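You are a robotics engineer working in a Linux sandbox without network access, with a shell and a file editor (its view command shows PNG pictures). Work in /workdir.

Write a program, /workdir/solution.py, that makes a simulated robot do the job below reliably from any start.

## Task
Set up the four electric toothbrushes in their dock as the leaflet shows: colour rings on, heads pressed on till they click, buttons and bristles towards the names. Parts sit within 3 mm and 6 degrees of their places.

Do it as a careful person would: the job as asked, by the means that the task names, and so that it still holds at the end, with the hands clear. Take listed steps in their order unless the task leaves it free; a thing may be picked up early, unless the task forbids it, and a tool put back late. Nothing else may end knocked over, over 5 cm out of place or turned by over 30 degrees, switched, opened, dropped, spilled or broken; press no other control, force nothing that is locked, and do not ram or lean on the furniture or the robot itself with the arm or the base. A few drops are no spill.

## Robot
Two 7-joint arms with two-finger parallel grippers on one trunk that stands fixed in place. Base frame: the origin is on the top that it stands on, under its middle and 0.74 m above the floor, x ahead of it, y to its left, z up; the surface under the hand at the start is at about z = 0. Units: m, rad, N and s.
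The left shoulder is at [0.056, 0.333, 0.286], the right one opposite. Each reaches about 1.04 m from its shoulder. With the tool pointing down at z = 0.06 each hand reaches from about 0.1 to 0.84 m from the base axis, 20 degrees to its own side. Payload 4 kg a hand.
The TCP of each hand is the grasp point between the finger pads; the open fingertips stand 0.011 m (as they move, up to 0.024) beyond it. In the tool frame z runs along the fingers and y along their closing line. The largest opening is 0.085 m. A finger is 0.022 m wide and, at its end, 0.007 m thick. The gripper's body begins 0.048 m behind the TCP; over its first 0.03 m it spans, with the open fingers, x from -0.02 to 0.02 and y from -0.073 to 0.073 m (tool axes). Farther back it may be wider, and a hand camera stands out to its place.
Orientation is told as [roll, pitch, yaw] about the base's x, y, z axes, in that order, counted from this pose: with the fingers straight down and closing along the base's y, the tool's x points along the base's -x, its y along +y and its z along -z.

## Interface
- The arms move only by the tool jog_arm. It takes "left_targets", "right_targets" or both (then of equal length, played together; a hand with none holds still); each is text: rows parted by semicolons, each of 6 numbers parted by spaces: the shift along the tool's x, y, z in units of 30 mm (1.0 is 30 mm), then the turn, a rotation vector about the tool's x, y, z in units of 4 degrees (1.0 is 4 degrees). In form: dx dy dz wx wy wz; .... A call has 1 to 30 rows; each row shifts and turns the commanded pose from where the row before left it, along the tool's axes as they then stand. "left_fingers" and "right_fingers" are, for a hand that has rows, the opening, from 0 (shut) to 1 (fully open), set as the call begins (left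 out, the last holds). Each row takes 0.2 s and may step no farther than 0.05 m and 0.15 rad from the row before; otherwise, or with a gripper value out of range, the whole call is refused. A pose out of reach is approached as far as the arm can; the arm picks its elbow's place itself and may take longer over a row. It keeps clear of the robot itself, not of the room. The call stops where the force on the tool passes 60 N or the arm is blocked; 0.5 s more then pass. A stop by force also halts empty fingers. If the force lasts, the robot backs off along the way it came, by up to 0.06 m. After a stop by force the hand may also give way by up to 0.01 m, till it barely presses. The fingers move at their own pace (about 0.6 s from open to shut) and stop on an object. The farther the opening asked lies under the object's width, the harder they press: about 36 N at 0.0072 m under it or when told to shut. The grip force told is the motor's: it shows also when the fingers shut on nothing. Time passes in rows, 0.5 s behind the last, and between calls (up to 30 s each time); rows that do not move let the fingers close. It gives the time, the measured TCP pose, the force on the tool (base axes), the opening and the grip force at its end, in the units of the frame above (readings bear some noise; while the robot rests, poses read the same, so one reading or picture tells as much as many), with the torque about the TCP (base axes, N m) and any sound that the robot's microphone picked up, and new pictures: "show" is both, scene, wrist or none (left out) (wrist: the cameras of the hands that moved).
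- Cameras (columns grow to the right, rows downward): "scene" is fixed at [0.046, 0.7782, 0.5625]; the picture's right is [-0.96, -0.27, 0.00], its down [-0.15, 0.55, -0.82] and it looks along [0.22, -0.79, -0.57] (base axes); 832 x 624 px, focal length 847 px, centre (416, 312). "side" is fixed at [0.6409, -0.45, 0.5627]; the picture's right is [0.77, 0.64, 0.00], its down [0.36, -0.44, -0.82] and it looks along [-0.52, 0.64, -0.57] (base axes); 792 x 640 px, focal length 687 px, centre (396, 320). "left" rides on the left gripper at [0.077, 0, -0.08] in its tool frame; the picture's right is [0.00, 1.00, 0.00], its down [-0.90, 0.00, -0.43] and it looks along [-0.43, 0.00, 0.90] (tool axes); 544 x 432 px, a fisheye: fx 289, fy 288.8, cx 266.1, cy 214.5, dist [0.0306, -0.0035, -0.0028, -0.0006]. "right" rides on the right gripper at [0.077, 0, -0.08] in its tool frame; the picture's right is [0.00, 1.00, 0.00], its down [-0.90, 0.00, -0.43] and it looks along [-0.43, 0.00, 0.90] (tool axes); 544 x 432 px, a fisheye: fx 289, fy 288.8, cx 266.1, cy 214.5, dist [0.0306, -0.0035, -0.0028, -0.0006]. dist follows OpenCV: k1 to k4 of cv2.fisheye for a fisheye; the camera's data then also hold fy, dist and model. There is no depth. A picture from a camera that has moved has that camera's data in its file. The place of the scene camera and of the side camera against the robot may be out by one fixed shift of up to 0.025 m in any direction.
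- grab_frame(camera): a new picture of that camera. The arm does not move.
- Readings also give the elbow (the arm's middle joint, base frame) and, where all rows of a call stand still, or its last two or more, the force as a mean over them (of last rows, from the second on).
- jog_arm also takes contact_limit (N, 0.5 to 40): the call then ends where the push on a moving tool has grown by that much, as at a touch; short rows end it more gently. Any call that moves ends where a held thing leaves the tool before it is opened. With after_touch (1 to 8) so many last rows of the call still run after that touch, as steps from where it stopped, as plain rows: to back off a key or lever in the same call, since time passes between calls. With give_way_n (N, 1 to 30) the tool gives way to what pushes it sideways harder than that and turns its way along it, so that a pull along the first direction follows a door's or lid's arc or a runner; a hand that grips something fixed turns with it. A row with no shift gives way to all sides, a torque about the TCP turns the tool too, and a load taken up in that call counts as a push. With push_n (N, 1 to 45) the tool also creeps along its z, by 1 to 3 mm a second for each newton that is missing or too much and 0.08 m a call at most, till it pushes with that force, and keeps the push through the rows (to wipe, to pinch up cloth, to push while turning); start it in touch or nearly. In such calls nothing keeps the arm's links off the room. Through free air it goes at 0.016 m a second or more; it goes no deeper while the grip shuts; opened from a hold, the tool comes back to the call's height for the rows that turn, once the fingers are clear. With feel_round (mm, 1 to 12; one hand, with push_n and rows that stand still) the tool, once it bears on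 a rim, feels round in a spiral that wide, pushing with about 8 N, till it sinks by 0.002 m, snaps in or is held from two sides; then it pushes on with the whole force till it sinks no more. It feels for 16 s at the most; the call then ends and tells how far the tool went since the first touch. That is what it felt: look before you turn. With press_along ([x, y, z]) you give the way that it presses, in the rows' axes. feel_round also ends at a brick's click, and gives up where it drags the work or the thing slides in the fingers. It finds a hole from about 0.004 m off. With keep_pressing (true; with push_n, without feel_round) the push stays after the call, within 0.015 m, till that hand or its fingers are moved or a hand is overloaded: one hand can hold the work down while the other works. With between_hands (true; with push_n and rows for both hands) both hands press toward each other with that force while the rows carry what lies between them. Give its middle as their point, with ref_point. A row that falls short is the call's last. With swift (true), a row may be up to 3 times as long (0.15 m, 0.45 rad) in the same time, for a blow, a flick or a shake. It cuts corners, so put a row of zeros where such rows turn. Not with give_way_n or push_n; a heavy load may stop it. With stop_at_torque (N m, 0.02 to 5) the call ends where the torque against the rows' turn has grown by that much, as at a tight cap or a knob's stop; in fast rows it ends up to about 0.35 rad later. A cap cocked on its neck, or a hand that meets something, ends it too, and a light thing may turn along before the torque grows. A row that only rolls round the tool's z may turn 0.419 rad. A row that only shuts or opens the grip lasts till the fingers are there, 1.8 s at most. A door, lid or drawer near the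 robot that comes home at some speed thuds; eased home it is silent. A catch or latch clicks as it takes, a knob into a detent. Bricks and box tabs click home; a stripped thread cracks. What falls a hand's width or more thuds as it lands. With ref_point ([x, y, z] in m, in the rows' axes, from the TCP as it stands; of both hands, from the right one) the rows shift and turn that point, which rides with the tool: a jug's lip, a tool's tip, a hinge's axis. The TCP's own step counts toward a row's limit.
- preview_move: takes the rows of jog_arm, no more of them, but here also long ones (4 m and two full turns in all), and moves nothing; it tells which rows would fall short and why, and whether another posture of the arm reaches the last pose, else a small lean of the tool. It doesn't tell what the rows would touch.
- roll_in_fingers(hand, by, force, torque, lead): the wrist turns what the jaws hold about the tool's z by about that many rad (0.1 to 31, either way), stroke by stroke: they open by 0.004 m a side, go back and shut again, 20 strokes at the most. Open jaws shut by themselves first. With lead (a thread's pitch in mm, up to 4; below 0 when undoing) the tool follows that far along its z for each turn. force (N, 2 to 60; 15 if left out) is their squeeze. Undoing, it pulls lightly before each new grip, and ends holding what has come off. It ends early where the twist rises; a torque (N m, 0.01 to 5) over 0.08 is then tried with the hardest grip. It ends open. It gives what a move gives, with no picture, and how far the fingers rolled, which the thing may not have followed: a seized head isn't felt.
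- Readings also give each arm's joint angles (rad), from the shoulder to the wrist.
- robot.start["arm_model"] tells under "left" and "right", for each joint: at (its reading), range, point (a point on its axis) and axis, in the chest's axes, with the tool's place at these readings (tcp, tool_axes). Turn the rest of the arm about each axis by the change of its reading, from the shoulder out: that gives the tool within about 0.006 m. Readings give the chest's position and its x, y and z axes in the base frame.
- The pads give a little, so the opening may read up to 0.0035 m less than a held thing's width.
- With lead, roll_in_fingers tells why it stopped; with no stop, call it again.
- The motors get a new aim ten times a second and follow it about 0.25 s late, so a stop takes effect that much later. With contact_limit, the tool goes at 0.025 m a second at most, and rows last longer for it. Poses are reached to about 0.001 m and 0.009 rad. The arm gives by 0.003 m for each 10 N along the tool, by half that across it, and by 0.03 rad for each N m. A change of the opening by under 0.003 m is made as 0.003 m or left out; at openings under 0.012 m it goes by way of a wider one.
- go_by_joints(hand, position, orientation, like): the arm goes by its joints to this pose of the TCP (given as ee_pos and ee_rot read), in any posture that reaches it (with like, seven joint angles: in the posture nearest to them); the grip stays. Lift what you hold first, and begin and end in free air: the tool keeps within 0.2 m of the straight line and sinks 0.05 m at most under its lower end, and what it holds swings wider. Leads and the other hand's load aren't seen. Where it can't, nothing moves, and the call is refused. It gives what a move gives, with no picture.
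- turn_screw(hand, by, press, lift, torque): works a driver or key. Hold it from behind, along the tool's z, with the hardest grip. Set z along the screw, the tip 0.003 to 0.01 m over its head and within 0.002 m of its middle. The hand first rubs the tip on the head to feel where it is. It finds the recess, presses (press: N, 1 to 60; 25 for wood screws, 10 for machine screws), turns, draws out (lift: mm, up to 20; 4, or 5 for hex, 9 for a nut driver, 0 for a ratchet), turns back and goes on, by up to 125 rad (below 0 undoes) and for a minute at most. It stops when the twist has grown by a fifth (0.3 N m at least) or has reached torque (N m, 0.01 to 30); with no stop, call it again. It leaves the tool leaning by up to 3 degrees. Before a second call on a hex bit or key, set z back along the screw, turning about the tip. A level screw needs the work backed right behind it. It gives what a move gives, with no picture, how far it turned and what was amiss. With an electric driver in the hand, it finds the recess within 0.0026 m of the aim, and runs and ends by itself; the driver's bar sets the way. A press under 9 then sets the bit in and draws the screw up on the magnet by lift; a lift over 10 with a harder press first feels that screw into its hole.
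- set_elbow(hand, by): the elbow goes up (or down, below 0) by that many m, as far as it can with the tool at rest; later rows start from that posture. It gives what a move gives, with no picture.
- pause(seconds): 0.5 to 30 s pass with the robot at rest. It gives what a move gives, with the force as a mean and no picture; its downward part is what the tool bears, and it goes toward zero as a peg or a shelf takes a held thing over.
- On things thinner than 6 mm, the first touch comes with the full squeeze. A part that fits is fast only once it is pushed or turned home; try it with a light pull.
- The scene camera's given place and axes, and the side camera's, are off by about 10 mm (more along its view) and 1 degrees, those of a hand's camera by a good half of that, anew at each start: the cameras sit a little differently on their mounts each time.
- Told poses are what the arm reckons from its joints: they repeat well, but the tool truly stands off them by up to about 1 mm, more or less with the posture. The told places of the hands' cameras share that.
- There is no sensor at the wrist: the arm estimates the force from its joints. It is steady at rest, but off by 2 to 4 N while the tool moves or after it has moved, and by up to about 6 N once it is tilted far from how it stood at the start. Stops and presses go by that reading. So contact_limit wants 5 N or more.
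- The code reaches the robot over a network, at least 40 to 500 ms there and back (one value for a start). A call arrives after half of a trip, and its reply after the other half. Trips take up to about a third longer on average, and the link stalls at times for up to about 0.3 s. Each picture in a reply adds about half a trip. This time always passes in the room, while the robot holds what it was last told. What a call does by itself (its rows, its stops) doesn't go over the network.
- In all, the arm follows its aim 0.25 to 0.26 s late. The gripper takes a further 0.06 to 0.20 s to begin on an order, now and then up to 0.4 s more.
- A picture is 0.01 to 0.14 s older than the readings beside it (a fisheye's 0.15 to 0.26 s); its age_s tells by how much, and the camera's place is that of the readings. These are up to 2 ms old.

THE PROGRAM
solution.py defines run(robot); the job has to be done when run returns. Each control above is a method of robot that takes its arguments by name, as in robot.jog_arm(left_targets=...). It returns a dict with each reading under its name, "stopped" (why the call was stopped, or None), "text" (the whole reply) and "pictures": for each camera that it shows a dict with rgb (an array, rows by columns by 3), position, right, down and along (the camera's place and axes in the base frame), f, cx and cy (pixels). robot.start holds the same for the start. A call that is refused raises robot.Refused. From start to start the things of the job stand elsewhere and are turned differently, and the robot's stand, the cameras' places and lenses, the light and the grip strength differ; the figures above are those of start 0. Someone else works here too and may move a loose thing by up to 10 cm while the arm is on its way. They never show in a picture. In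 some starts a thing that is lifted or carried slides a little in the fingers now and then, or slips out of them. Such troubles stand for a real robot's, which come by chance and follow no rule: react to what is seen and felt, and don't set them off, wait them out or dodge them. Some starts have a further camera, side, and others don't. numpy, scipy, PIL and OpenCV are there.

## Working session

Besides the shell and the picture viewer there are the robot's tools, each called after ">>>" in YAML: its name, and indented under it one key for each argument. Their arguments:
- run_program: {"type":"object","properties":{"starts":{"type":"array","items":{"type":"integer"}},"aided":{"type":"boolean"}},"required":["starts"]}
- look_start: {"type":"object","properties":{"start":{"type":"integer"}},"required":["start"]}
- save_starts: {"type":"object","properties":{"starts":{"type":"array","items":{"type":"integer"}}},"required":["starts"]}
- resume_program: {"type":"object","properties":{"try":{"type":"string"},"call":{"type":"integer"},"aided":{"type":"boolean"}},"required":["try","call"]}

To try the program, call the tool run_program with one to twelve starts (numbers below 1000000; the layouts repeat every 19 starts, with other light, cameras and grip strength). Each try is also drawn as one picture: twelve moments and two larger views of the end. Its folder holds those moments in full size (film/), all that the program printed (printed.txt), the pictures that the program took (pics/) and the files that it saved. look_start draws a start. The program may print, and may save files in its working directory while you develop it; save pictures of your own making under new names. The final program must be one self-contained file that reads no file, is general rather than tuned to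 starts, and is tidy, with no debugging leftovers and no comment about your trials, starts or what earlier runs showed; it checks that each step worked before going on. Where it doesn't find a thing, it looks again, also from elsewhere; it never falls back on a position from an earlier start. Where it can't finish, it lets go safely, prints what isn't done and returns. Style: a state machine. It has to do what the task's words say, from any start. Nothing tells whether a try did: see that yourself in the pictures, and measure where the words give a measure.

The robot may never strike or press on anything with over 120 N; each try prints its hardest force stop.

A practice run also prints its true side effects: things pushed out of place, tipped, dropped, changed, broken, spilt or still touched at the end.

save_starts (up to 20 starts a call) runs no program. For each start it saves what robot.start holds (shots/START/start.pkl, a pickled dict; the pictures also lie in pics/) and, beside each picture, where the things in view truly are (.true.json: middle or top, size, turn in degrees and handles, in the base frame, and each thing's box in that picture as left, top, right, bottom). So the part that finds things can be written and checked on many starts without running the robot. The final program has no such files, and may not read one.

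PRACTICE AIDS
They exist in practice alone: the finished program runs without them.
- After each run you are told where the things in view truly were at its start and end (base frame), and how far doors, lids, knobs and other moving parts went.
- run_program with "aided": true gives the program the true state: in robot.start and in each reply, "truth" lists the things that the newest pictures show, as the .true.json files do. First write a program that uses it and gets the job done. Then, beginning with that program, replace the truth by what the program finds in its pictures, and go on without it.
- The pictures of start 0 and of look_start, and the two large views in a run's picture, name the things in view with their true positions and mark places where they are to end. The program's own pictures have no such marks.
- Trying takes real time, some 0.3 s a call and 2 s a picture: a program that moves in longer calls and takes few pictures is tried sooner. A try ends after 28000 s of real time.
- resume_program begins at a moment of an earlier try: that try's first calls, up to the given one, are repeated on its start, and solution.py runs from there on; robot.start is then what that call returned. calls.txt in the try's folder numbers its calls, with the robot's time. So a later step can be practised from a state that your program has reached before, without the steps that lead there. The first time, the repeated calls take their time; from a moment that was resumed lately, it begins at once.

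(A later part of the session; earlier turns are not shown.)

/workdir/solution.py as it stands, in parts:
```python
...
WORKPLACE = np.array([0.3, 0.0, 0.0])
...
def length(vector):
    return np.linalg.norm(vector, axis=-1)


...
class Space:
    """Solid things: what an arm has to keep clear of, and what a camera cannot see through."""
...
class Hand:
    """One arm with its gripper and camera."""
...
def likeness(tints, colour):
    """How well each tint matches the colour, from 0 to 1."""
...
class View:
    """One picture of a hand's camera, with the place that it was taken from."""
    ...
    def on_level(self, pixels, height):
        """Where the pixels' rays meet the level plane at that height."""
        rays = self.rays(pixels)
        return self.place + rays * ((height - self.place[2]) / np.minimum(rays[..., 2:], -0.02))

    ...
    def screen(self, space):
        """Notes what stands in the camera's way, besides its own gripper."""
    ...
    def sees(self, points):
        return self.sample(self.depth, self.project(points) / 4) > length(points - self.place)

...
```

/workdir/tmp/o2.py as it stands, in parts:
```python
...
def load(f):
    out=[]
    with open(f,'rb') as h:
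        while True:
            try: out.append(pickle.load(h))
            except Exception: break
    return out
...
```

>>> save_starts:
  starts: [1060,1061,1062,1063,1064,1065,1066,1067,1068,1069,1070,1071,1072,1073,1074,1075,1076,1077,1078,1079]

```text
shots/1060: start.pkl, pics/000_scene.true.json, pics/000_right.true.json, pics/000_left.true.json, pics/000_side.true.json
shots/1061: start.pkl, pics/000_scene.true.json, pics/000_right.true.json, pics/000_left.true.json, pics/000_side.true.json
shots/1062: start.pkl, pics/000_scene.true.json, pics/000_right.true.json, pics/000_left.true.json, pics/000_side.true.json
shots/1063: start.pkl, pics/000_scene.true.json, pics/000_right.true.json, pics/000_left.true.json, pics/000_side.true.json
shots/1064: start.pkl, pics/000_scene.true.json, pics/000_right.true.json, pics/000_left.true.json, pics/000_side.true.json
shots/1065: start.pkl, pics/000_scene.true.json, pics/000_right.true.json, pics/000_left.true.json, pics/000_side.true.json
shots/1066: start.pkl, pics/000_scene.true.json, pics/000_right.true.json, pics/000_left.true.json, pics/000_side.true.json
shots/1067: start.pkl, pics/000_scene.true.json, pics/000_right.true.json, pics/000_left.true.json, pics/000_side.true.json
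shots/1068: start.pkl, pics/000_scene.true.json, pics/000_right.true.json, pics/000_left.true.json, pics/000_side.true.json
shots/1069: start.pkl, pics/000_scene.true.json, pics/000_right.true.json, pics/000_left.true.json, pics/000_side.true.json
shots/1070: start.pkl, pics/000_scene.true.json, pics/000_right.true.json, pics/000_left.true.json, pics/000_side.true.json
shots/1071: start.pkl, pics/000_scene.true.json, pics/000_right.true.json, pics/000_left.true.json, pics/000_side.true.json
shots/1072: start.pkl, pics/000_scene.true.json, pics/000_right.true.json, pics/000_left.true.json, pics/000_side.true.json
shots/1073: start.pkl, pics/000_scene.true.json, pics/000_right.true.json, pics/000_left.true.json, pics/000_side.true.json
shots/1074: start.pkl, pics/000_scene.true.json, pics/000_right.true.json, pics/000_left.true.json, pics/000_side.true.json
shots/1075: start.pkl, pics/000_scene.true.json, pics/000_right.true.json, pics/000_left.true.json, pics/000_side.true.json
shots/1076: start.pkl, pics/000_scene.true.json, pics/000_right.true.json, pics/000_left.true.json, pics/000_side.true.json
shots/1077: start.pkl, pics/000_scene.true.json, pics/000_right.true.json, pics/000_left.true.json, pics/000_side.true.json
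shots/1078: start.pkl, pics/000_scene.true.json, pics/000_right.true.json, pics/000_left.true.json, pics/000_side.true.json
shots/1079: start.pkl, pics/000_scene.true.json, pics/000_right.true.json, pics/000_left.true.json, pics/000_side.true.json
```

>>> save_starts:
  starts: [1080,1081,1082,1083,1084,1085,1086,1087,1088,1089,1090,1091,1092,1093,1094,1095,1096,1097,1098,1099]

```text
shots/1080: start.pkl, pics/000_scene.true.json, pics/000_right.true.json, pics/000_left.true.json, pics/000_side.true.json
shots/1081: start.pkl, pics/000_scene.true.json, pics/000_right.true.json, pics/000_left.true.json, pics/000_side.true.json
shots/1082: start.pkl, pics/000_scene.true.json, pics/000_right.true.json, pics/000_left.true.json, pics/000_side.true.json
shots/1083: start.pkl, pics/000_scene.true.json, pics/000_right.true.json, pics/000_left.true.json, pics/000_side.true.json
shots/1084: start.pkl, pics/000_scene.true.json, pics/000_right.true.json, pics/000_left.true.json, pics/000_side.true.json
shots/1085: start.pkl, pics/000_scene.true.json, pics/000_right.true.json, pics/000_left.true.json, pics/000_side.true.json
shots/1086: start.pkl, pics/000_scene.true.json, pics/000_right.true.json, pics/000_left.true.json, pics/000_side.true.json
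shots/1087: start.pkl, pics/000_scene.true.json, pics/000_right.true.json, pics/000_left.true.json, pics/000_side.true.json
shots/1088: start.pkl, pics/000_scene.true.json, pics/000_right.true.json, pics/000_left.true.json, pics/000_side.true.json
shots/1089: start.pkl, pics/000_scene.true.json, pics/000_right.true.json, pics/000_left.true.json, pics/000_side.true.json
shots/1090: start.pkl, pics/000_scene.true.json, pics/000_right.true.json, pics/000_left.true.json, pics/000_side.true.json
shots/1091: start.pkl, pics/000_scene.true.json, pics/000_right.true.json, pics/000_left.true.json, pics/000_side.true.json
shots/1092: start.pkl, pics/000_scene.true.json, pics/000_right.true.json, pics/000_left.true.json, pics/000_side.true.json
shots/1093: start.pkl, pics/000_scene.true.json, pics/000_right.true.json, pics/000_left.true.json, pics/000_side.true.json
shots/1094: start.pkl, pics/000_scene.true.json, pics/000_right.true.json, pics/000_left.true.json, pics/000_side.true.json
shots/1095: start.pkl, pics/000_scene.true.json, pics/000_right.true.json, pics/000_left.true.json, pics/000_side.true.json
shots/1096: start.pkl, pics/000_scene.true.json, pics/000_right.true.json, pics/000_left.true.json, pics/000_side.true.json
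shots/1097: start.pkl, pics/000_scene.true.json, pics/000_right.true.json, pics/000_left.true.json, pics/000_side.true.json
shots/1098: start.pkl, pics/000_scene.true.json, pics/000_right.true.json, pics/000_left.true.json, pics/000_side.true.json
shots/1099: start.pkl, pics/000_scene.true.json, pics/000_right.true.json, pics/000_left.true.json, pics/000_side.true.json
```

>>> save_starts:
  starts: [1100,1101,1102,1103,1104,1105,1106,1107,1108,1109,1110,1111,1112,1113,1114,1115,1116,1117,1118,1119]

```text
shots/1100: start.pkl, pics/000_scene.true.json, pics/000_right.true.json, pics/000_left.true.json, pics/000_side.true.json
shots/1101: start.pkl, pics/000_scene.true.json, pics/000_right.true.json, pics/000_left.true.json, pics/000_side.true.json
shots/1102: start.pkl, pics/000_scene.true.json, pics/000_right.true.json, pics/000_left.true.json, pics/000_side.true.json
shots/1103: start.pkl, pics/000_scene.true.json, pics/000_right.true.json, pics/000_left.true.json, pics/000_side.true.json
shots/1104: start.pkl, pics/000_scene.true.json, pics/000_right.true.json, pics/000_left.true.json, pics/000_side.true.json
shots/1105: start.pkl, pics/000_scene.true.json, pics/000_right.true.json, pics/000_left.true.json, pics/000_side.true.json
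shots/1106: start.pkl, pics/000_scene.true.json, pics/000_right.true.json, pics/000_left.true.json, pics/000_side.true.json
shots/1107: start.pkl, pics/000_scene.true.json, pics/000_right.true.json, pics/000_left.true.json, pics/000_side.true.json
shots/1108: start.pkl, pics/000_scene.true.json, pics/000_right.true.json, pics/000_left.true.json, pics/000_side.true.json
shots/1109: start.pkl, pics/000_scene.true.json, pics/000_right.true.json, pics/000_left.true.json, pics/000_side.true.json
shots/1110: start.pkl, pics/000_scene.true.json, pics/000_right.true.json, pics/000_left.true.json, pics/000_side.true.json
shots/1111: start.pkl, pics/000_scene.true.json, pics/000_right.true.json, pics/000_left.true.json, pics/000_side.true.json
shots/1112: start.pkl, pics/000_scene.true.json, pics/000_right.true.json, pics/000_left.true.json, pics/000_side.true.json
shots/1113: start.pkl, pics/000_scene.true.json, pics/000_right.true.json, pics/000_left.true.json, pics/000_side.true.json
shots/1114: start.pkl, pics/000_scene.true.json, pics/000_right.true.json, pics/000_left.true.json, pics/000_side.true.json
shots/1115: start.pkl, pics/000_scene.true.json, pics/000_right.true.json, pics/000_left.true.json, pics/000_side.true.json
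shots/1116: start.pkl, pics/000_scene.true.json, pics/000_right.true.json, pics/000_left.true.json, pics/000_side.true.json
shots/1117: start.pkl, pics/000_scene.true.json, pics/000_right.true.json, pics/000_left.true.json, pics/000_side.true.json
shots/1118: start.pkl, pics/000_scene.true.json, pics/000_right.true.json, pics/000_left.true.json, pics/000_side.true.json
shots/1119: start.pkl, pics/000_scene.true.json, pics/000_right.true.json, pics/000_left.true.json, pics/000_side.true.json
```

```bash
cd /workdir/tmp; cmp ../solution.py ../dev/solution_045.py && echo restored; cat > q0.py <<'EOF'
from p0 import *
rows={}
dirs=[(int(os.path.basename(d)),d+'/pics') for d in glob.glob('/workdir/shots/1???')]+[(int(d.split('start')[1]),d+'/pics') for d in glob.glob('/workdir/runs/04[05]_*')]
for s,d in sorted(dirs):
    m={}
    for side in('left','right'):
        h=Hand(R,side); h.opening=0.0852
        v=View(dict(json.load(open(f'{d}/000_{side}.json')),rgb=np.array(Image.open(f'{d}/000_{side}.png').convert('RGB'))),h); v.screen(Space())
        spots=v.on_level(v.lattice,0.0); ok=v.sees(spots)&(length(spots-WORKPLACE)<0.4)
        px=v.rgb[::4,::4].reshape(-1,3)[ok]; t=v.tones[::4,::4].reshape(-1,3)[ok]; tb=likeness(t,'table')
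        g=v.rgb.astype(np.float32).mean(-1); hp=(g-cv2.GaussianBlur(g,(0,0),1.0))[::4,::4].ravel()[ok]
        gr=np.hypot(*np.gradient(g)); 
        m[side]=[(px.min(1)>243).mean(),*h.table_tint,tb.mean(),np.median(np.abs(hp[tb>0.5])) if (tb>0.5).any() else 9,np.percentile(gr,99.7),np.std(t[tb>0.3,2]) if (tb>.3).any() else 9]
    sc=np.array(Image.open(f'{d}/000_scene.png').convert('RGB'))
    rows[s]=np.array([m['left'],m['right']])
pickle.dump(rows,open('q0.pkl','wb'))
names='blown red blue light tableshare noise sharp spread'.split()
for i,n in enumerate(names):
    lo=sorted(rows,key=lambda s:rows[s][:,i].min())[:7]; hi=sorted(rows,key=lambda s:-rows[s][:,i].max())[:7]
    print(n,'median',np.round(np.median([rows[s][:,i] for s in rows]),2),'\n  low ',' '.join(f'{s}:{rows[s][:,i].min():.2f}' for s in lo),'\n  high',' '.join(f'{s}:{rows[s][:,i].max():.2f}' for s in hi))
for s in(141,147,154): print(s,rows[s].round(2).tolist())
EOF
export OPENBLAS_NUM_THREADS=1; python q0.py
```

```text
restored
blown median 0.0 
  low  133:0.00 134:0.00 135:0.00 136:0.00 137:0.00 138:0.00 139:0.00 
  high 1014:0.30 1101:0.17 142:0.16 1106:0.16 1003:0.15 1108:0.12 1028:0.12
red median 0.32 
  low  1018:0.19 1114:0.20 1072:0.21 1113:0.22 1038:0.22 1016:0.22 1057:0.22 
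  high 1089:0.46 1116:0.44 135:0.43 1024:0.41 1088:0.41 1011:0.41 1043:0.41
blue median -0.28 
  low  1043:-0.41 1024:-0.41 147:-0.39 1066:-0.39 1092:-0.39 1110:-0.39 1089:-0.39 
  high 1095:-0.13 1018:-0.13 1105:-0.16 1051:-0.17 141:-0.18 1016:-0.18 1054:-0.19
light median 4.52 
  low  135:3.96 1066:4.09 1012:4.09 1036:4.09 1040:4.09 1047:4.10 1010:4.11 
  high 1057:5.12 141:5.09 1091:5.07 1053:5.01 1101:5.01 1014:5.00 1100:4.98
tableshare median 0.61 
  low  138:0.20 1113:0.20 145:0.22 1000:0.22 1019:0.23 1095:0.24 1076:0.25 
  high 1075:0.91 1018:0.82 1037:0.81 1107:0.80 1040:0.80 138:0.80 1021:0.79
noise median 0.65 
  low  1040:0.31 1113:0.32 1002:0.32 1066:0.33 1094:0.33 1085:0.34 1013:0.35 
  high 1092:1.29 1104:1.28 1025:1.28 1039:1.26 1019:1.25 1059:1.24 135:1.20
sharp median 81.46 
  low  1040:46.98 1015:48.56 1100:49.38 1009:49.70 1088:50.35 1024:50.98 1091:51.38 
  high 1031:124.57 1005:121.98 1051:120.95 1118:120.83 1097:120.79 1007:120.69 1049:118.46
spread median 0.24 
  low  134:0.11 1027:0.12 1099:0.13 1018:0.14 1075:0.14 1001:0.14 1020:0.14 
  high 1063:0.51 1109:0.49 1088:0.48 145:0.45 1040:0.42 1019:0.42 1048:0.41
141 [[0.0, 0.32, -0.24, 4.29, 0.34, 0.42, 59.14, 0.39], [0.11, 0.22, -0.18, 5.09, 0.61, 0.63, 62.23, 0.3]]
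147 [[0.0, 0.34, -0.39, 4.41, 0.79, 0.36, 65.36, 0.34], [0.0, 0.33, -0.32, 4.69, 0.6, 1.14, 81.98, 0.22]]
154 [[0.02, 0.39, -0.37, 4.13, 0.55, 1.04, 90.48, 0.41], [0.06, 0.29, -0.28, 4.82, 0.48, 0.57, 98.33, 0.31]]
```

```bash
cd /workdir; cat src/*.py > solution.py; cp solution.py dev/k.py; cp solution.py dev/solution_047.py; rm -rf src_bak11; cp -r src src_bak11; awk 'length>120' solution.py | wc -l; python -c "import solution" && echo imports; python -m pyflakes solution.py 2>&1 | head; diff dev/solution_045.py solution.py | grep -c '^[<>]'
```

```text
0
imports
python3.13: No module named pyflakes
42
```

>>> run_program:
  starts: [1014,1101,1106,1018,1095,1089,1057,1091,1040,1088,1063,1092]

```text
start 1014: the program ran to its end; ended at 932 s after 455 calls; force stops 0; side effects: none; picture: runs/053_start1014/film.png
truly, at the start (base frame, m): toothbrush dock middle [0.249, 0.211, 0.017], turned 10.0 degrees; black toothbrush handle middle [0.16, 0.37, 0.085], turned -59.0 degrees; red brush ring middle [0.314, 0.053, 0.004], turned -110.0 degrees; white toothbrush handle middle [0.298, 0.354, 0.085], turned -130.0 degrees; purple brush ring middle [0.146, -0.171, 0.004], turned -13.0 degrees; pink toothbrush handle middle [0.226, 0.376, 0.085], turned -74.0 degrees; yellow brush ring middle [0.207, 0.033, 0.004], turned 12.0 degrees; green toothbrush handle middle [0.182, 0.315, 0.085], turned -111.0 degrees; blue brush ring middle [0.254, 0.094, 0.004], turned 63.0 degrees; fresh brush head middle [0.25, -0.068, 0.05], turned -87.0 degrees; fresh brush head middle [0.252, -0.108, 0.05], turned -87.0 degrees; fresh brush head middle [0.254, -0.147, 0.05], turned -87.0 degrees; fresh brush head middle [0.256, -0.187, 0.05], turned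 -87.0 degrees; leaflet middle [0.558, 0.15, 0.133], turned -94.0 degrees; brush head holder middle [0.255, -0.127, 0.014], turned -87.0 degrees
truly, at the end (base frame, m): toothbrush dock middle [0.249, 0.211, 0.017], turned 10.0 degrees; black toothbrush handle middle [0.16, 0.204, 0.105], turned 10.0 degrees; red brush ring middle [0.16, 0.204, 0.164], turned -41.0 degrees; white toothbrush handle middle [0.219, 0.214, 0.105], turned 9.0 degrees; purple brush ring middle [0.218, 0.214, 0.164], turned 134.0 degrees; pink toothbrush handle middle [0.277, 0.224, 0.105], turned 10.0 degrees; yellow brush ring middle [0.277, 0.223, 0.164], turned 23.0 degrees; green toothbrush handle middle [0.337, 0.234, 0.105], turned 8.0 degrees; blue brush ring middle [0.337, 0.234, 0.164], turned 88.0 degrees; fresh brush head middle [0.16, 0.202, 0.206], turned 9.0 degrees; fresh brush head middle [0.338, 0.232, 0.207], turned 8.0 degrees; fresh brush head middle [0.277, 0.222, 0.207], turned 9.0 degrees; fresh brush head middle [0.219, 0.212, 0.207], turned 8.0 degrees
Trouble in INSERT: the head of the white brush has shifted in the fingers
All four toothbrushes are set up.

start 1101: the program ran to its end; ended at 774 s after 386 calls; force stops 0; side effects: none; picture: runs/053_start1101/film.png
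truly, at the start (base frame, m): toothbrush dock middle [0.363, -0.236, 0.017], turned 13.0 degrees; black toothbrush handle middle [0.1, -0.142, 0.085], turned -34.0 degrees; red brush ring middle [0.549, -0.304, 0.004], turned 19.0 degrees; white toothbrush handle middle [0.184, -0.12, 0.085], turned -88.0 degrees; purple brush ring middle [0.375, -0.584, 0.004], turned -91.0 degrees; pink toothbrush handle middle [0.258, -0.096, 0.085], turned -24.0 degrees; yellow brush ring middle [0.614, -0.574, 0.004], turned -12.0 degrees; green toothbrush handle middle [0.135, -0.057, 0.085], turned -43.0 degrees; blue brush ring middle [0.517, -0.63, 0.004], turned 74.0 degrees; fresh brush head middle [0.466, -0.368, 0.05], turned -59.0 degrees; fresh brush head middle [0.486, -0.402, 0.05], turned -59.0 degrees; fresh brush head middle [0.507, -0.437, 0.05], turned -59.0 degrees; fresh brush head middle [0.527, -0.471, 0.05], turned -59.0 degrees; leaflet middle [0.614, -0.05, 0.133], turned -39.0 degrees; brush head holder middle [0.498, -0.418, 0.014], turned -59.0 degrees
truly, at the end (base frame, m): toothbrush dock middle [0.363, -0.236, 0.017], turned 13.0 degrees; black toothbrush handle middle [0.273, -0.248, 0.105], turned 14.0 degrees; red brush ring middle [0.273, -0.248, 0.164], turned -29.0 degrees; white toothbrush handle middle [0.332, -0.235, 0.105], turned 12.0 degrees; purple brush ring middle [0.332, -0.235, 0.164], turned -40.0 degrees; pink toothbrush handle middle [0.391, -0.222, 0.105], turned 13.0 degrees; yellow brush ring middle [0.391, -0.222, 0.164], turned 29.0 degrees; green toothbrush handle middle [0.449, -0.209, 0.105], turned 13.0 degrees; blue brush ring middle [0.448, -0.209, 0.164], turned 117.0 degrees; fresh brush head middle [0.45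, -0.211, 0.207], turned 14.0 degrees; fresh brush head middle [0.273, -0.25, 0.207], turned 12.0 degrees; fresh brush head middle [0.332, -0.237, 0.207], turned 12.0 degrees; fresh brush head middle [0.391, -0.224, 0.206], turned 14.0 degrees
All four toothbrushes are set up.

start 1106: the program ran to its end; ended at 1686 s after 725 calls; force stops 0; side effects: none; picture: runs/053_start1106/film.png
truly, at the start (base frame, m): toothbrush dock middle [0.169, 0.035, 0.017], turned 108.0 degrees; black toothbrush handle middle [0.197, 0.34, 0.085], turned -77.0 degrees; red brush ring middle [0.363, -0.048, 0.004], turned -35.0 degrees; white toothbrush handle middle [0.324, 0.177, 0.085], turned -96.0 degrees; purple brush ring middle [0.307, -0.08, 0.004], turned 144.0 degrees; pink toothbrush handle middle [0.159, 0.261, 0.085], turned -74.0 degrees; yellow brush ring middle [0.037, -0.09, 0.004], turned -7.0 degrees; green toothbrush handle middle [0.233, 0.23, 0.085], turned -84.0 degrees; blue brush ring middle [0.185, -0.197, 0.004], turned 22.0 degrees; fresh brush head middle [0.291, -0.154, 0.05], turned -67.0 degrees; fresh brush head middle [0.307, -0.191, 0.05], turned -67.0 degrees; fresh brush head middle [0.323, -0.227, 0.05], turned -67.0 degrees; fresh brush head middle [0.339, -0.264, 0.05], turned -67.0 degrees; leaflet middle [0.55, 0.059, 0.133], turned -100.0 degrees; brush head holder middle [0.317, -0.208, 0.014], turned -67.0 degrees; snake plant middle [0.645, -0.49, 0.25], turned -90.0 degrees
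truly, at the end (base frame, m): toothbrush dock middle [0.169, 0.035, 0.017], turned 108.0 degrees; black toothbrush handle middle [0.188, -0.053, 0.105], turned 107.0 degrees; red brush ring middle [0.188, -0.053, 0.164], turned -81.0 degrees; white toothbrush handle middle [0.17, 0.004, 0.105], turned 107.0 degrees; purple brush ring middle [0.17, 0.003, 0.164], turned 162.0 degrees; pink toothbrush handle middle [0.152, 0.062, 0.105], turned 109.0 degrees; yellow brush ring middle [0.152, 0.062, 0.164], turned -36.0 degrees; green toothbrush handle middle [0.134, 0.118, 0.105], turned 108.0 degrees; blue brush ring middle [0.134, 0.118, 0.164], turned 176.0 degrees; fresh brush head middle [0.19, -0.052, 0.206], turned 108.0 degrees; fresh brush head middle [0.172, 0.004, 0.206], turned 106.0 degrees; fresh brush head middle [0.136, 0.119, 0.206], turned 108.0 degrees; fresh brush head middle [0.154, 0.063, 0.207], turned 107.0 degrees
truly, parts that move: ninth socket switch turns from -7 (shut) to 7 (open) degrees: -7 at the start, -7 to -7 on the way, -7 at the end
Trouble in CARRY: stopped (right hand): the held thing left the tool; the commanded pose is now the measured one
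Trouble in INSERT: the pink handle does not go in
Trouble in GRASP: the pink handle is not as it was
Trouble in CARRY: stopped (right hand): the held thing left the tool; the commanded pose is now the measured one
Trouble in CARRY: stopped (right hand): the held thing left the tool; the commanded pose is now the measured one
All four toothbrushes are set up.

start 1018: the program ran to its end; ended at 995 s after 396 calls; force stops 0; side effects: none; picture: runs/053_start1018/film.png
truly, at the start (base frame, m): toothbrush dock middle [0.216, 0.009, 0.017], turned 136.0 degrees; black toothbrush handle middle [0.076, 0.214, 0.085], turned -106.0 degrees; red brush ring middle [0.07, -0.182, 0.004], turned 9.0 degrees; white toothbrush handle middle [0.282, 0.181, 0.085], turned -136.0 degrees; purple brush ring middle [0.295, -0.149, 0.004], turned -130.0 degrees; pink toothbrush handle middle [0.198, 0.206, 0.085], turned -65.0 degrees; yellow brush ring middle [0.297, -0.401, 0.004], turned 67.0 degrees; green toothbrush handle middle [0.276, 0.257, 0.085], turned -108.0 degrees; blue brush ring middle [0.321, -0.339, 0.004], turned -176.0 degrees; fresh brush head middle [0.201, -0.157, 0.05], turned -95.0 degrees; fresh brush head middle [0.198, -0.197, 0.05], turned -95.0 degrees; fresh brush head middle [0.195, -0.237, 0.05], turned -95.0 degrees; fresh brush head middle [0.191, -0.277, 0.05], turned -95.0 degrees; leaflet middle [0.49, 0.077, 0.133], turned -91.0 degrees; snake plant middle [0.595, -0.54, 0.25], turned -90.0 degrees; tenth socket switch middle [0.759, -0.435, 0.287], turned to 7.0 degrees (shut -7.0, open 7.0)
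truly, at the end (base frame, m): toothbrush dock middle [0.216, 0.009, 0.017], turned 136.0 degrees; black toothbrush handle middle [0.274, -0.06, 0.105], turned 136.0 degrees; red brush ring middle [0.274, -0.06, 0.164], turned -21.0 degrees; white toothbrush handle middle [0.231, -0.018, 0.105], turned 135.0 degrees; purple brush ring middle [0.231, -0.018, 0.164], turned -131.0 degrees; pink toothbrush handle middle [0.189, 0.024, 0.105], turned 136.0 degrees; yellow brush ring middle [0.189, 0.024, 0.164], turned -128.0 degrees; green toothbrush handle middle [0.146, 0.066, 0.105], turned 135.0 degrees; blue brush ring middle [0.147, 0.066, 0.164], turned 169.0 degrees; fresh brush head middle [0.19, 0.025, 0.207], turned 137.0 degrees; fresh brush head middle [0.233, -0.016, 0.206], turned 137.0 degrees; fresh brush head middle [0.148, 0.067, 0.207], turned 137.0 degrees; fresh brush head middle [0.275, -0.058, 0.206], turned 136.0 degrees
truly, parts that move: tenth socket switch turns from -7 (shut) to 7 (open) degrees: 7 at the start, 7 to 7 on the way, 7 at the end; ninth socket switch turns from -7 (shut) to 7 (open) degrees: -7 at the start, -7 to -7 on the way, -7 at the end
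Trouble in INSERT: the place for the yellow ring is not where it was
All four toothbrushes are set up.

start 1095: the program ran to its end; ended at 1074 s after 450 calls; force stops 0; side effects: none; picture: runs/053_start1095/film.png
truly, at the start (base frame, m): toothbrush dock middle [0.377, -0.141, 0.017], turned 125.0 degrees; black toothbrush handle middle [0.159, 0.051, 0.085], turned -32.0 degrees; red brush ring middle [0.294, -0.238, 0.004], turned -66.0 degrees; white toothbrush handle middle [0.232, -0.048, 0.085], turned -92.0 degrees; purple brush ring middle [0.201, -0.097, 0.004], turned 84.0 degrees; pink toothbrush handle middle [0.174, -0.161, 0.085], turned 7.0 degrees; yellow brush ring middle [0.198, -0.307, 0.004], turned -37.0 degrees; green toothbrush handle middle [0.111, -0.039, 0.085], turned -27.0 degrees; blue brush ring middle [0.574, -0.304, 0.004], turned 88.0 degrees; fresh brush head middle [0.356, -0.412, 0.05], turned -15.0 degrees; fresh brush head middle [0.395, -0.423, 0.05], turned -15.0 degrees; fresh brush head middle [0.433, -0.433, 0.05], turned -15.0 degrees; fresh brush head middle [0.472, -0.444, 0.05], turned -15.0 degrees; leaflet middle [0.55, -0.043, 0.133], turned -44.0 degrees; brush head holder middle [0.415, -0.426, 0.014], turned -15.0 degrees
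truly, at the end (base frame, m): toothbrush dock middle [0.377, -0.141, 0.017], turned 125.0 degrees; black toothbrush handle middle [0.423, -0.219, 0.105], turned 125.0 degrees; red brush ring middle [0.423, -0.219, 0.164], turned -58.0 degrees; white toothbrush handle middle [0.388, -0.169, 0.105], turned 125.0 degrees; purple brush ring middle [0.388, -0.17, 0.164], turned 104.0 degrees; pink toothbrush handle middle [0.353, -0.121, 0.105], turned 123.0 degrees; yellow brush ring middle [0.354, -0.122, 0.164], turned -19.0 degrees; green toothbrush handle middle [0.318, -0.072, 0.105], turned 124.0 degrees; blue brush ring middle [0.318, -0.072, 0.164], turned 124.0 degrees; fresh brush head middle [0.39, -0.168, 0.207], turned 126.0 degrees; fresh brush head middle [0.424, -0.218, 0.207], turned 125.0 degrees; fresh brush head middle [0.355, -0.12, 0.206], turned 124.0 degrees; fresh brush head middle [0.32, -0.07, 0.207], turned 125.0 degrees
Trouble in CARRY: stopped (left hand): the held thing left the tool; the commanded pose is now the measured one
All four toothbrushes are set up.

start 1089: the program ran to its end; ended at 724 s after 352 calls; force stops 0; side effects: none; picture: runs/053_start1089/film.png
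truly, at the start (base frame, m): toothbrush dock middle [0.34, -0.245, 0.017], turned -5.0 degrees; black toothbrush handle middle [0.07, -0.205, 0.085], turned -48.0 degrees; red brush ring middle [0.627, -0.555, 0.004], turned 86.0 degrees; white toothbrush handle middle [0.177, -0.137, 0.085], turned -81.0 degrees; purple brush ring middle [0.305, -0.457, 0.004], turned 141.0 degrees; pink toothbrush handle middle [0.131, -0.195, 0.085], turned 18.0 degrees; yellow brush ring middle [0.388, -0.47, 0.004], turned -143.0 degrees; green toothbrush handle middle [0.072, -0.057, 0.085], turned -25.0 degrees; blue brush ring middle [0.563, -0.337, 0.004], turned -145.0 degrees; fresh brush head middle [0.452, -0.427, 0.05], turned -22.0 degrees; fresh brush head middle [0.489, -0.442, 0.05], turned -22.0 degrees; fresh brush head middle [0.527, -0.456, 0.05], turned -22.0 degrees; fresh brush head middle [0.564, -0.471, 0.05], turned -22.0 degrees; leaflet middle [0.566, -0.069, 0.133], turned -56.0 degrees; brush head holder middle [0.509, -0.447, 0.014], turned -22.0 degrees
truly, at the end (base frame, m): toothbrush dock middle [0.34, -0.245, 0.017], turned -5.0 degrees; black toothbrush handle middle [0.251, -0.229, 0.105], turned -5.0 degrees; red brush ring middle [0.252, -0.228, 0.164], turned -129.0 degrees; white toothbrush handle middle [0.311, -0.234, 0.105], turned -5.0 degrees; purple brush ring middle [0.31, -0.234, 0.164], turned -178.0 degrees; pink toothbrush handle middle [0.371, -0.24, 0.105], turned -6.0 degrees; yellow brush ring middle [0.371, -0.24, 0.164], turned -87.0 degrees; green toothbrush handle middle [0.431, -0.244, 0.105], turned -5.0 degrees; blue brush ring middle [0.431, -0.244, 0.164], turned -135.0 degrees; fresh brush head middle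 [0.31, -0.236, 0.207], turned -6.0 degrees; fresh brush head middle [0.371, -0.242, 0.207], turned -6.0 degrees; fresh brush head middle [0.251, -0.231, 0.207], turned -7.0 degrees; fresh brush head middle [0.432, -0.246, 0.207], turned -5.0 degrees
All four toothbrushes are set up.

start 1057: the program ran to its end; ended at 882 s after 382 calls; force stops 0; side effects: none; picture: runs/053_start1057/film.png
truly, at the start (base frame, m): toothbrush dock middle [0.377, -0.141, 0.017], turned 125.0 degrees; black toothbrush handle middle [0.159, 0.051, 0.085], turned -32.0 degrees; red brush ring middle [0.294, -0.238, 0.004], turned -66.0 degrees; white toothbrush handle middle [0.232, -0.048, 0.085], turned -92.0 degrees; purple brush ring middle [0.201, -0.097, 0.004], turned 84.0 degrees; pink toothbrush handle middle [0.174, -0.161, 0.085], turned 7.0 degrees; yellow brush ring middle [0.198, -0.307, 0.004], turned -37.0 degrees; green toothbrush handle middle [0.111, -0.039, 0.085], turned -27.0 degrees; blue brush ring middle [0.574, -0.304, 0.004], turned 88.0 degrees; fresh brush head middle [0.356, -0.412, 0.05], turned -15.0 degrees; fresh brush head middle [0.395, -0.423, 0.05], turned -15.0 degrees; fresh brush head middle [0.433, -0.433, 0.05], turned -15.0 degrees; fresh brush head middle [0.472, -0.444, 0.05], turned -15.0 degrees; leaflet middle [0.55, -0.043, 0.133], turned -44.0 degrees; brush head holder middle [0.415, -0.426, 0.014], turned -15.0 degrees
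truly, at the end (base frame, m): toothbrush dock middle [0.377, -0.141, 0.017], turned 125.0 degrees; black toothbrush handle middle [0.422, -0.22, 0.105], turned 124.0 degrees; red brush ring middle [0.421, -0.22, 0.164], turned -30.0 degrees; white toothbrush handle middle [0.387, -0.17, 0.105], turned 126.0 degrees; purple brush ring middle [0.387, -0.17, 0.164], turned 93.0 degrees; pink toothbrush handle middle [0.354, -0.121, 0.105], turned 125.0 degrees; yellow brush ring middle [0.354, -0.121, 0.164], turned -18.0 degrees; green toothbrush handle middle [0.319, -0.072, 0.105], turned 126.0 degrees; blue brush ring middle [0.319, -0.072, 0.164], turned 122.0 degrees; fresh brush head middle [0.355, -0.12, 0.206], turned 124.0 degrees; fresh brush head middle [0.389, -0.169, 0.206], turned 125.0 degrees; fresh brush head middle [0.424, -0.218, 0.207], turned 125.0 degrees; fresh brush head middle [0.32, -0.071, 0.207], turned 124.0 degrees
Trouble in GRASP: something is not where it was
All four toothbrushes are set up.

start 1091: the program ran to its end; ended at 846 s after 343 calls; force stops 0; side effects: none; picture: runs/053_start1091/film.png
truly, at the start (base frame, m): toothbrush dock middle [0.291, -0.187, 0.017], turned 28.0 degrees; black toothbrush handle middle [0.04, -0.111, 0.085], turned -4.0 degrees; red brush ring middle [0.466, -0.577, 0.004], turned 125.0 degrees; white toothbrush handle middle [0.246, -0.042, 0.085], turned -98.0 degrees; purple brush ring middle [0.544, -0.46, 0.004], turned 135.0 degrees; pink toothbrush handle middle [0.116, -0.257, 0.085], turned -44.0 degrees; yellow brush ring middle [0.597, -0.529, 0.004], turned 76.0 degrees; green toothbrush handle middle [0.104, -0.051, 0.085], turned -77.0 degrees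; blue brush ring middle [0.403, -0.594, 0.004], turned 172.0 degrees; fresh brush head middle [0.506, -0.214, 0.05], turned -51.0 degrees; fresh brush head middle [0.531, -0.245, 0.05], turned -51.0 degrees; fresh brush head middle [0.556, -0.276, 0.05], turned -51.0 degrees; fresh brush head middle [0.582, -0.307, 0.05], turned -51.0 degrees; leaflet middle [0.547, 0.003, 0.133], turned -47.0 degrees; brush head holder middle [0.545, -0.259, 0.014], turned -51.0 degrees
truly, at the end (base frame, m): toothbrush dock middle [0.291, -0.187, 0.017], turned 28.0 degrees; black toothbrush handle middle [0.208, -0.221, 0.105], turned 27.0 degrees; red brush ring middle [0.208, -0.222, 0.164], turned -86.0 degrees; white toothbrush handle middle [0.261, -0.195, 0.105], turned 28.0 degrees; purple brush ring middle [0.26, -0.194, 0.164], turned -92.0 degrees; pink toothbrush handle middle [0.314, -0.166, 0.105], turned 29.0 degrees; yellow brush ring middle [0.315, -0.166, 0.164], turned 148.0 degrees; green toothbrush handle middle [0.366, -0.138, 0.105], turned 28.0 degrees; blue brush ring middle [0.367, -0.138, 0.164], turned -116.0 degrees; fresh brush head middle [0.261, -0.196, 0.207], turned 29.0 degrees; fresh brush head middle [0.315, -0.168, 0.207], turned 29.0 degrees; fresh brush head middle [0.368, -0.139, 0.207], turned 29.0 degrees; fresh brush head middle [0.209, -0.223, 0.207], turned 27.0 degrees
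truly, parts that move: ninth socket switch turns from -7 (shut) to 7 (open) degrees: -7 at the start, -7 to -7 on the way, -7 at the end
All four toothbrushes are set up.

start 1040: the program ran to its end; ended at 1834 s after 775 calls; force stops 0; side effects: none; picture: runs/053_start1040/film.png
truly, at the start (base frame, m): toothbrush dock middle [0.385, -0.272, 0.017], turned -57.0 degrees; black toothbrush handle middle [0.096, -0.209, 0.085], turned 2.0 degrees; red brush ring middle [0.247, -0.288, 0.004], turned -66.0 degrees; white toothbrush handle middle [0.259, -0.116, 0.085], turned -35.0 degrees; purple brush ring middle [0.357, -0.61, 0.004], turned 80.0 degrees; pink toothbrush handle middle [0.167, -0.324, 0.085], turned -3.0 degrees; yellow brush ring middle [0.644, -0.382, 0.004], turned 154.0 degrees; green toothbrush handle middle [0.165, -0.182, 0.085], turned -67.0 degrees; blue brush ring middle [0.297, -0.375, 0.004], turned 79.0 degrees; fresh brush head middle [0.485, -0.448, 0.05], turned -57.0 degrees; fresh brush head middle [0.507, -0.481, 0.05], turned -57.0 degrees; fresh brush head middle [0.529, -0.515, 0.05], turned -57.0 degrees; fresh brush head middle [0.551, -0.548, 0.05], turned -57.0 degrees; leaflet middle [0.633, -0.101, 0.133], turned -58.0 degrees; brush head holder middle [0.52, -0.497, 0.014], turned -57.0 degrees
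truly, at the end (base frame, m): toothbrush dock middle [0.385, -0.272, 0.017], turned -57.0 degrees; black toothbrush handle middle [0.344, -0.191, 0.105], turned -57.0 degrees; red brush ring middle [0.344, -0.192, 0.164], turned -46.0 degrees; white toothbrush handle middle [0.376, -0.242, 0.105], turned -58.0 degrees; purple brush ring middle [0.377, -0.242, 0.164], turned 128.0 degrees; pink toothbrush handle middle [0.409, -0.294, 0.105], turned -58.0 degrees; yellow brush ring middle [0.409, -0.293, 0.164], turned 173.0 degrees; green toothbrush handle middle [0.441, -0.343, 0.105], turned -58.0 degrees; blue brush ring middle [0.441, -0.343, 0.164], turned 38.0 degrees; fresh brush head middle [0.343, -0.192, 0.207], turned -57.0 degrees; fresh brush head middle [0.375, -0.243, 0.207], turned -56.0 degrees; fresh brush head middle [0.407, -0.295, 0.207], turned -53.0 degrees; fresh brush head middle [0.439, -0.344, 0.207], turned -57.0 degrees
truly, parts that move: ninth socket switch turns from -7 (shut) to 7 (open) degrees: -7 at the start, -7 to -7 on the way, -7 at the end
Trouble in GRASP: something is not where it was
Trouble in TAMP: the head of the green brush was not felt
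All four toothbrushes are set up.

start 1088: the program ran to its end; ended at 4231 s after 1242 calls; force stops 3, the hardest at 78 N; side effects: none; picture: runs/053_start1088/film.png
truly, at the start (base frame, m): toothbrush dock middle [0.191, 0.235, 0.017], turned -84.0 degrees; black toothbrush handle middle [0.051, 0.504, 0.085], turned -44.0 degrees; red brush ring middle [0.07, 0.039, 0.004], turned 69.0 degrees; white toothbrush handle middle [0.319, 0.317, 0.085], turned -118.0 degrees; purple brush ring middle [0.074, 0.181, 0.004], turned 77.0 degrees; pink toothbrush handle middle [0.132, 0.459, 0.085], turned -74.0 degrees; yellow brush ring middle [0.094, -0.134, 0.004], turned 113.0 degrees; green toothbrush handle middle [0.229, 0.492, 0.085], turned -120.0 degrees; blue brush ring middle [-0.043, 0.21, 0.004], turned -86.0 degrees; fresh brush head middle [0.22, 0.051, 0.05], turned -111.0 degrees; fresh brush head middle [0.206, 0.014, 0.05], turned -111.0 degrees; fresh brush head middle [0.192, -0.023, 0.05], turned -111.0 degrees; fresh brush head middle [0.178, -0.061, 0.05], turned -111.0 degrees; leaflet middle [0.47, 0.36, 0.133], turned -94.0 degrees; brush head holder middle [0.201, -0.005, 0.014], turned -111.0 degrees; tenth socket switch middle [0.709, -0.185, 0.287], turned to 7.0 degrees (shut -7.0, open 7.0)
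truly, at the end (base frame, m): toothbrush dock middle [0.191, 0.235, 0.017], turned -84.0 degrees; black toothbrush handle middle [0.19, 0.325, 0.105], turned -83.0 degrees; red brush ring middle [0.19, 0.326, 0.164], turned -44.0 degrees; white toothbrush handle middle [0.196, 0.267, 0.105], turned -84.0 degrees; purple brush ring middle [0.196, 0.266, 0.164], turned 85.0 degrees; pink toothbrush handle middle [0.202, 0.206, 0.105], turned 21.0 degrees; yellow brush ring middle [0.202, 0.205, 0.164], turned 65.0 degrees; green toothbrush handle middle [0.21, 0.147, 0.105], turned -85.0 degrees; blue brush ring middle [0.21, 0.147, 0.164], turned -129.0 degrees; fresh brush head middle [0.203, 0.204, 0.207], turned 16.0 degrees; fresh brush head middle [0.194, 0.266, 0.206], turned -84.0 degrees; fresh brush head middle [0.208, 0.148, 0.207], turned -86.0 degrees; fresh brush head middle [0.188, 0.325, 0.206], turned -84.0 degrees
truly, parts that move: tenth socket switch turns from -7 (shut) to 7 (open) degrees: 7 at the start, 7 to 7 on the way, 7 at the end; ninth socket switch turns from -7 (shut) to 7 (open) degrees: -7 at the start, -7 to -7 on the way, -7 at the end
The dock, the holder or the leaflet was not found; looking again.
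Trouble in GRASP: the yellow ring is not plain to see
Trouble in GRASP: something is not where it was
Trouble in CARRY: the yellow ring cannot be put down as it is held
Trouble in INSERT: stopped in row 5 (right hand): the force on the tool passed its limit at 75 N (the readings are from after the stop); the commanded pose is now the measured one
Trouble in INSERT: stopped in row 5 (right hand): the force on the tool passed its limit at 78 N (the readings are from after the stop); the commanded pose is now the measured one
Trouble in INSERT: stopped in row 5 (right hand): the force on the tool passed its limit at 78 N (the readings are from after the stop); the commanded pose is now the measured one
Trouble in CARRY: the pink handle cannot be put down as it is held
Trouble in GRASP: the pink handle is not as it was
Trouble in INSPECT: no clear way for the arm
Trouble in GRASP: something is not where it was
Not done: pink handle

start 1063: the program ran to its end; ended at 801 s after 384 calls; force stops 0; side effects: none; picture: runs/053_start1063/film.png
truly, at the start (base frame, m): toothbrush dock middle [0.363, -0.236, 0.017], turned 13.0 degrees; black toothbrush handle middle [0.1, -0.142, 0.085], turned -34.0 degrees; red brush ring middle [0.549, -0.304, 0.004], turned 19.0 degrees; white toothbrush handle middle [0.184, -0.12, 0.085], turned -88.0 degrees; purple brush ring middle [0.375, -0.584, 0.004], turned -91.0 degrees; pink toothbrush handle middle [0.258, -0.096, 0.085], turned -24.0 degrees; yellow brush ring middle [0.614, -0.574, 0.004], turned -12.0 degrees; green toothbrush handle middle [0.135, -0.057, 0.085], turned -43.0 degrees; blue brush ring middle [0.517, -0.63, 0.004], turned 74.0 degrees; fresh brush head middle [0.466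, -0.368, 0.05], turned -59.0 degrees; fresh brush head middle [0.486, -0.402, 0.05], turned -59.0 degrees; fresh brush head middle [0.507, -0.437, 0.05], turned -59.0 degrees; fresh brush head middle [0.527, -0.471, 0.05], turned -59.0 degrees; leaflet middle [0.614, -0.05, 0.133], turned -39.0 degrees; brush head holder middle [0.498, -0.418, 0.014], turned -59.0 degrees
truly, at the end (base frame, m): toothbrush dock middle [0.363, -0.236, 0.017], turned 13.0 degrees; black toothbrush handle middle [0.272, -0.248, 0.105], turned 12.0 degrees; red brush ring middle [0.272, -0.248, 0.164], turned -9.0 degrees; white toothbrush handle middle [0.332, -0.235, 0.105], turned 13.0 degrees; purple brush ring middle [0.333, -0.235, 0.164], turned -33.0 degrees; pink toothbrush handle middle [0.39, -0.222, 0.105], turned 12.0 degrees; yellow brush ring middle [0.39, -0.222, 0.164], turned 31.0 degrees; green toothbrush handle middle [0.449, -0.209, 0.105], turned 18.0 degrees; blue brush ring middle [0.449, -0.209, 0.164], turned 115.0 degrees; fresh brush head middle [0.273, -0.25, 0.207], turned 14.0 degrees; fresh brush head middle [0.333, -0.237, 0.207], turned 11.0 degrees; fresh brush head middle [0.391, -0.224, 0.207], turned 14.0 degrees; fresh brush head middle [0.45, -0.211, 0.207], turned 13.0 degrees
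Trouble in GRASP: stopped in row 6 (right hand): the held thing left the tool; the commanded pose is now the measured one
All four toothbrushes are set up.

start 1092: the program ran to its end; ended at 755 s after 349 calls; force stops 0; side effects: none; picture: runs/053_start1092/film.png
truly, at the start (base frame, m): toothbrush dock middle [0.318, -0.093, 0.017], turned 30.0 degrees; black toothbrush handle middle [0.114, 0.137, 0.085], turned -86.0 degrees; red brush ring middle [0.163, -0.258, 0.004], turned 88.0 degrees; white toothbrush handle middle [0.328, 0.15, 0.085], turned -119.0 degrees; purple brush ring middle [0.224, 0.109, 0.004], turned 168.0 degrees; pink toothbrush handle middle [0.107, 0.082, 0.085], turned -26.0 degrees; yellow brush ring middle [0.4, -0.225, 0.004], turned 132.0 degrees; green toothbrush handle middle [0.224, 0.205, 0.085], turned -106.0 degrees; blue brush ring middle [0.352, -0.308, 0.004], turned -89.0 degrees; fresh brush head middle [0.288, -0.241, 0.05], turned -89.0 degrees; fresh brush head middle [0.289, -0.281, 0.05], turned -89.0 degrees; fresh brush head middle [0.289, -0.321, 0.05], turned -89.0 degrees; fresh brush head middle [0.29, -0.361, 0.05], turned -89.0 degrees; leaflet middle [0.582, -0.132, 0.133], turned -86.0 degrees; snake plant middle [0.645, -0.59, 0.25], turned -90.0 degrees; tenth socket switch middle [0.809, -0.485, 0.287], turned to 7.0 degrees (shut -7.0, open 7.0)
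truly, at the end (base frame, m): toothbrush dock middle [0.318, -0.093, 0.017], turned 30.0 degrees; black toothbrush handle middle [0.236, -0.132, 0.105], turned 30.0 degrees; red brush ring middle [0.235, -0.132, 0.164], turned 103.0 degrees; white toothbrush handle middle [0.288, -0.101, 0.105], turned 30.0 degrees; purple brush ring middle [0.288, -0.101, 0.164], turned -87.0 degrees; pink toothbrush handle middle [0.341, -0.071, 0.105], turned 30.0 degrees; yellow brush ring middle [0.341, -0.071, 0.164], turned 133.0 degrees; green toothbrush handle middle [0.391, -0.041, 0.105], turned 30.0 degrees; blue brush ring middle [0.391, -0.041, 0.164], turned -74.0 degrees; fresh brush head middle [0.237, -0.133, 0.206], turned 28.0 degrees; fresh brush head middle [0.289, -0.103, 0.206], turned 31.0 degrees; fresh brush head middle [0.393, -0.042, 0.207], turned 32.0 degrees; fresh brush head middle [0.342, -0.073, 0.207], turned 29.0 degrees
truly, parts that move: tenth socket switch turns from -7 (shut) to 7 (open) degrees: 7 at the start, 7 to 7 on the way, 7 at the end; ninth socket switch turns from -7 (shut) to 7 (open) degrees: -7 at the start, -7 to -7 on the way, -7 at the end
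All four toothbrushes are set up.
```

```bash
cd /workdir; cmp solution.py dev/solution_047.py && echo same; cat src/*.py | cmp - solution.py && echo same2; wc -l src/*; ls runs | tail -20; ls runs/053_start1088; cat runs/053_start1088/printed.txt
```

```text
same
same2
   135 src/a_head.py
   274 src/b_kin.py
   136 src/c_hand.py
   137 src/d_view.py
   243 src/e_fit.py
   115 src/f_find.py
   324 src/g_parts.py
   636 src/h_scene.py
   542 src/i_job.py
  2542 total
045_start150
045_start151
045_start152
045_start153
045_start154
045_start155
045_start156
046_start154
053_start1014
053_start1018
053_start1040
053_start1057
053_start1063
053_start1088
053_start1089
053_start1091
053_start1092
053_start1095
053_start1101
053_start1106
calls.txt
film
film.png
pics
printed.txt
solution.py
The dock, the holder or the leaflet was not found; looking again.
Trouble in GRASP: the yellow ring is not plain to see
Trouble in GRASP: something is not where it was
Trouble in CARRY: the yellow ring cannot be put down as it is held
Trouble in INSERT: stopped in row 5 (right hand): the force on the tool passed its limit at 75 N (the readings are from after the stop); the commanded pose is now the measured one
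Trouble in INSERT: stopped in row 5 (right hand): the force on the tool passed its limit at 78 N (the readings are from after the stop); the commanded pose is now the measured one
Trouble in INSERT: stopped in row 5 (right hand): the force on the tool passed its limit at 78 N (the readings are from after the stop); the commanded pose is now the measured one
Trouble in CARRY: the pink handle cannot be put down as it is held
Trouble in GRASP: the pink handle is not as it was
Trouble in INSPECT: no clear way for the arm
Trouble in GRASP: something is not where it was
Not done: pink handle
```

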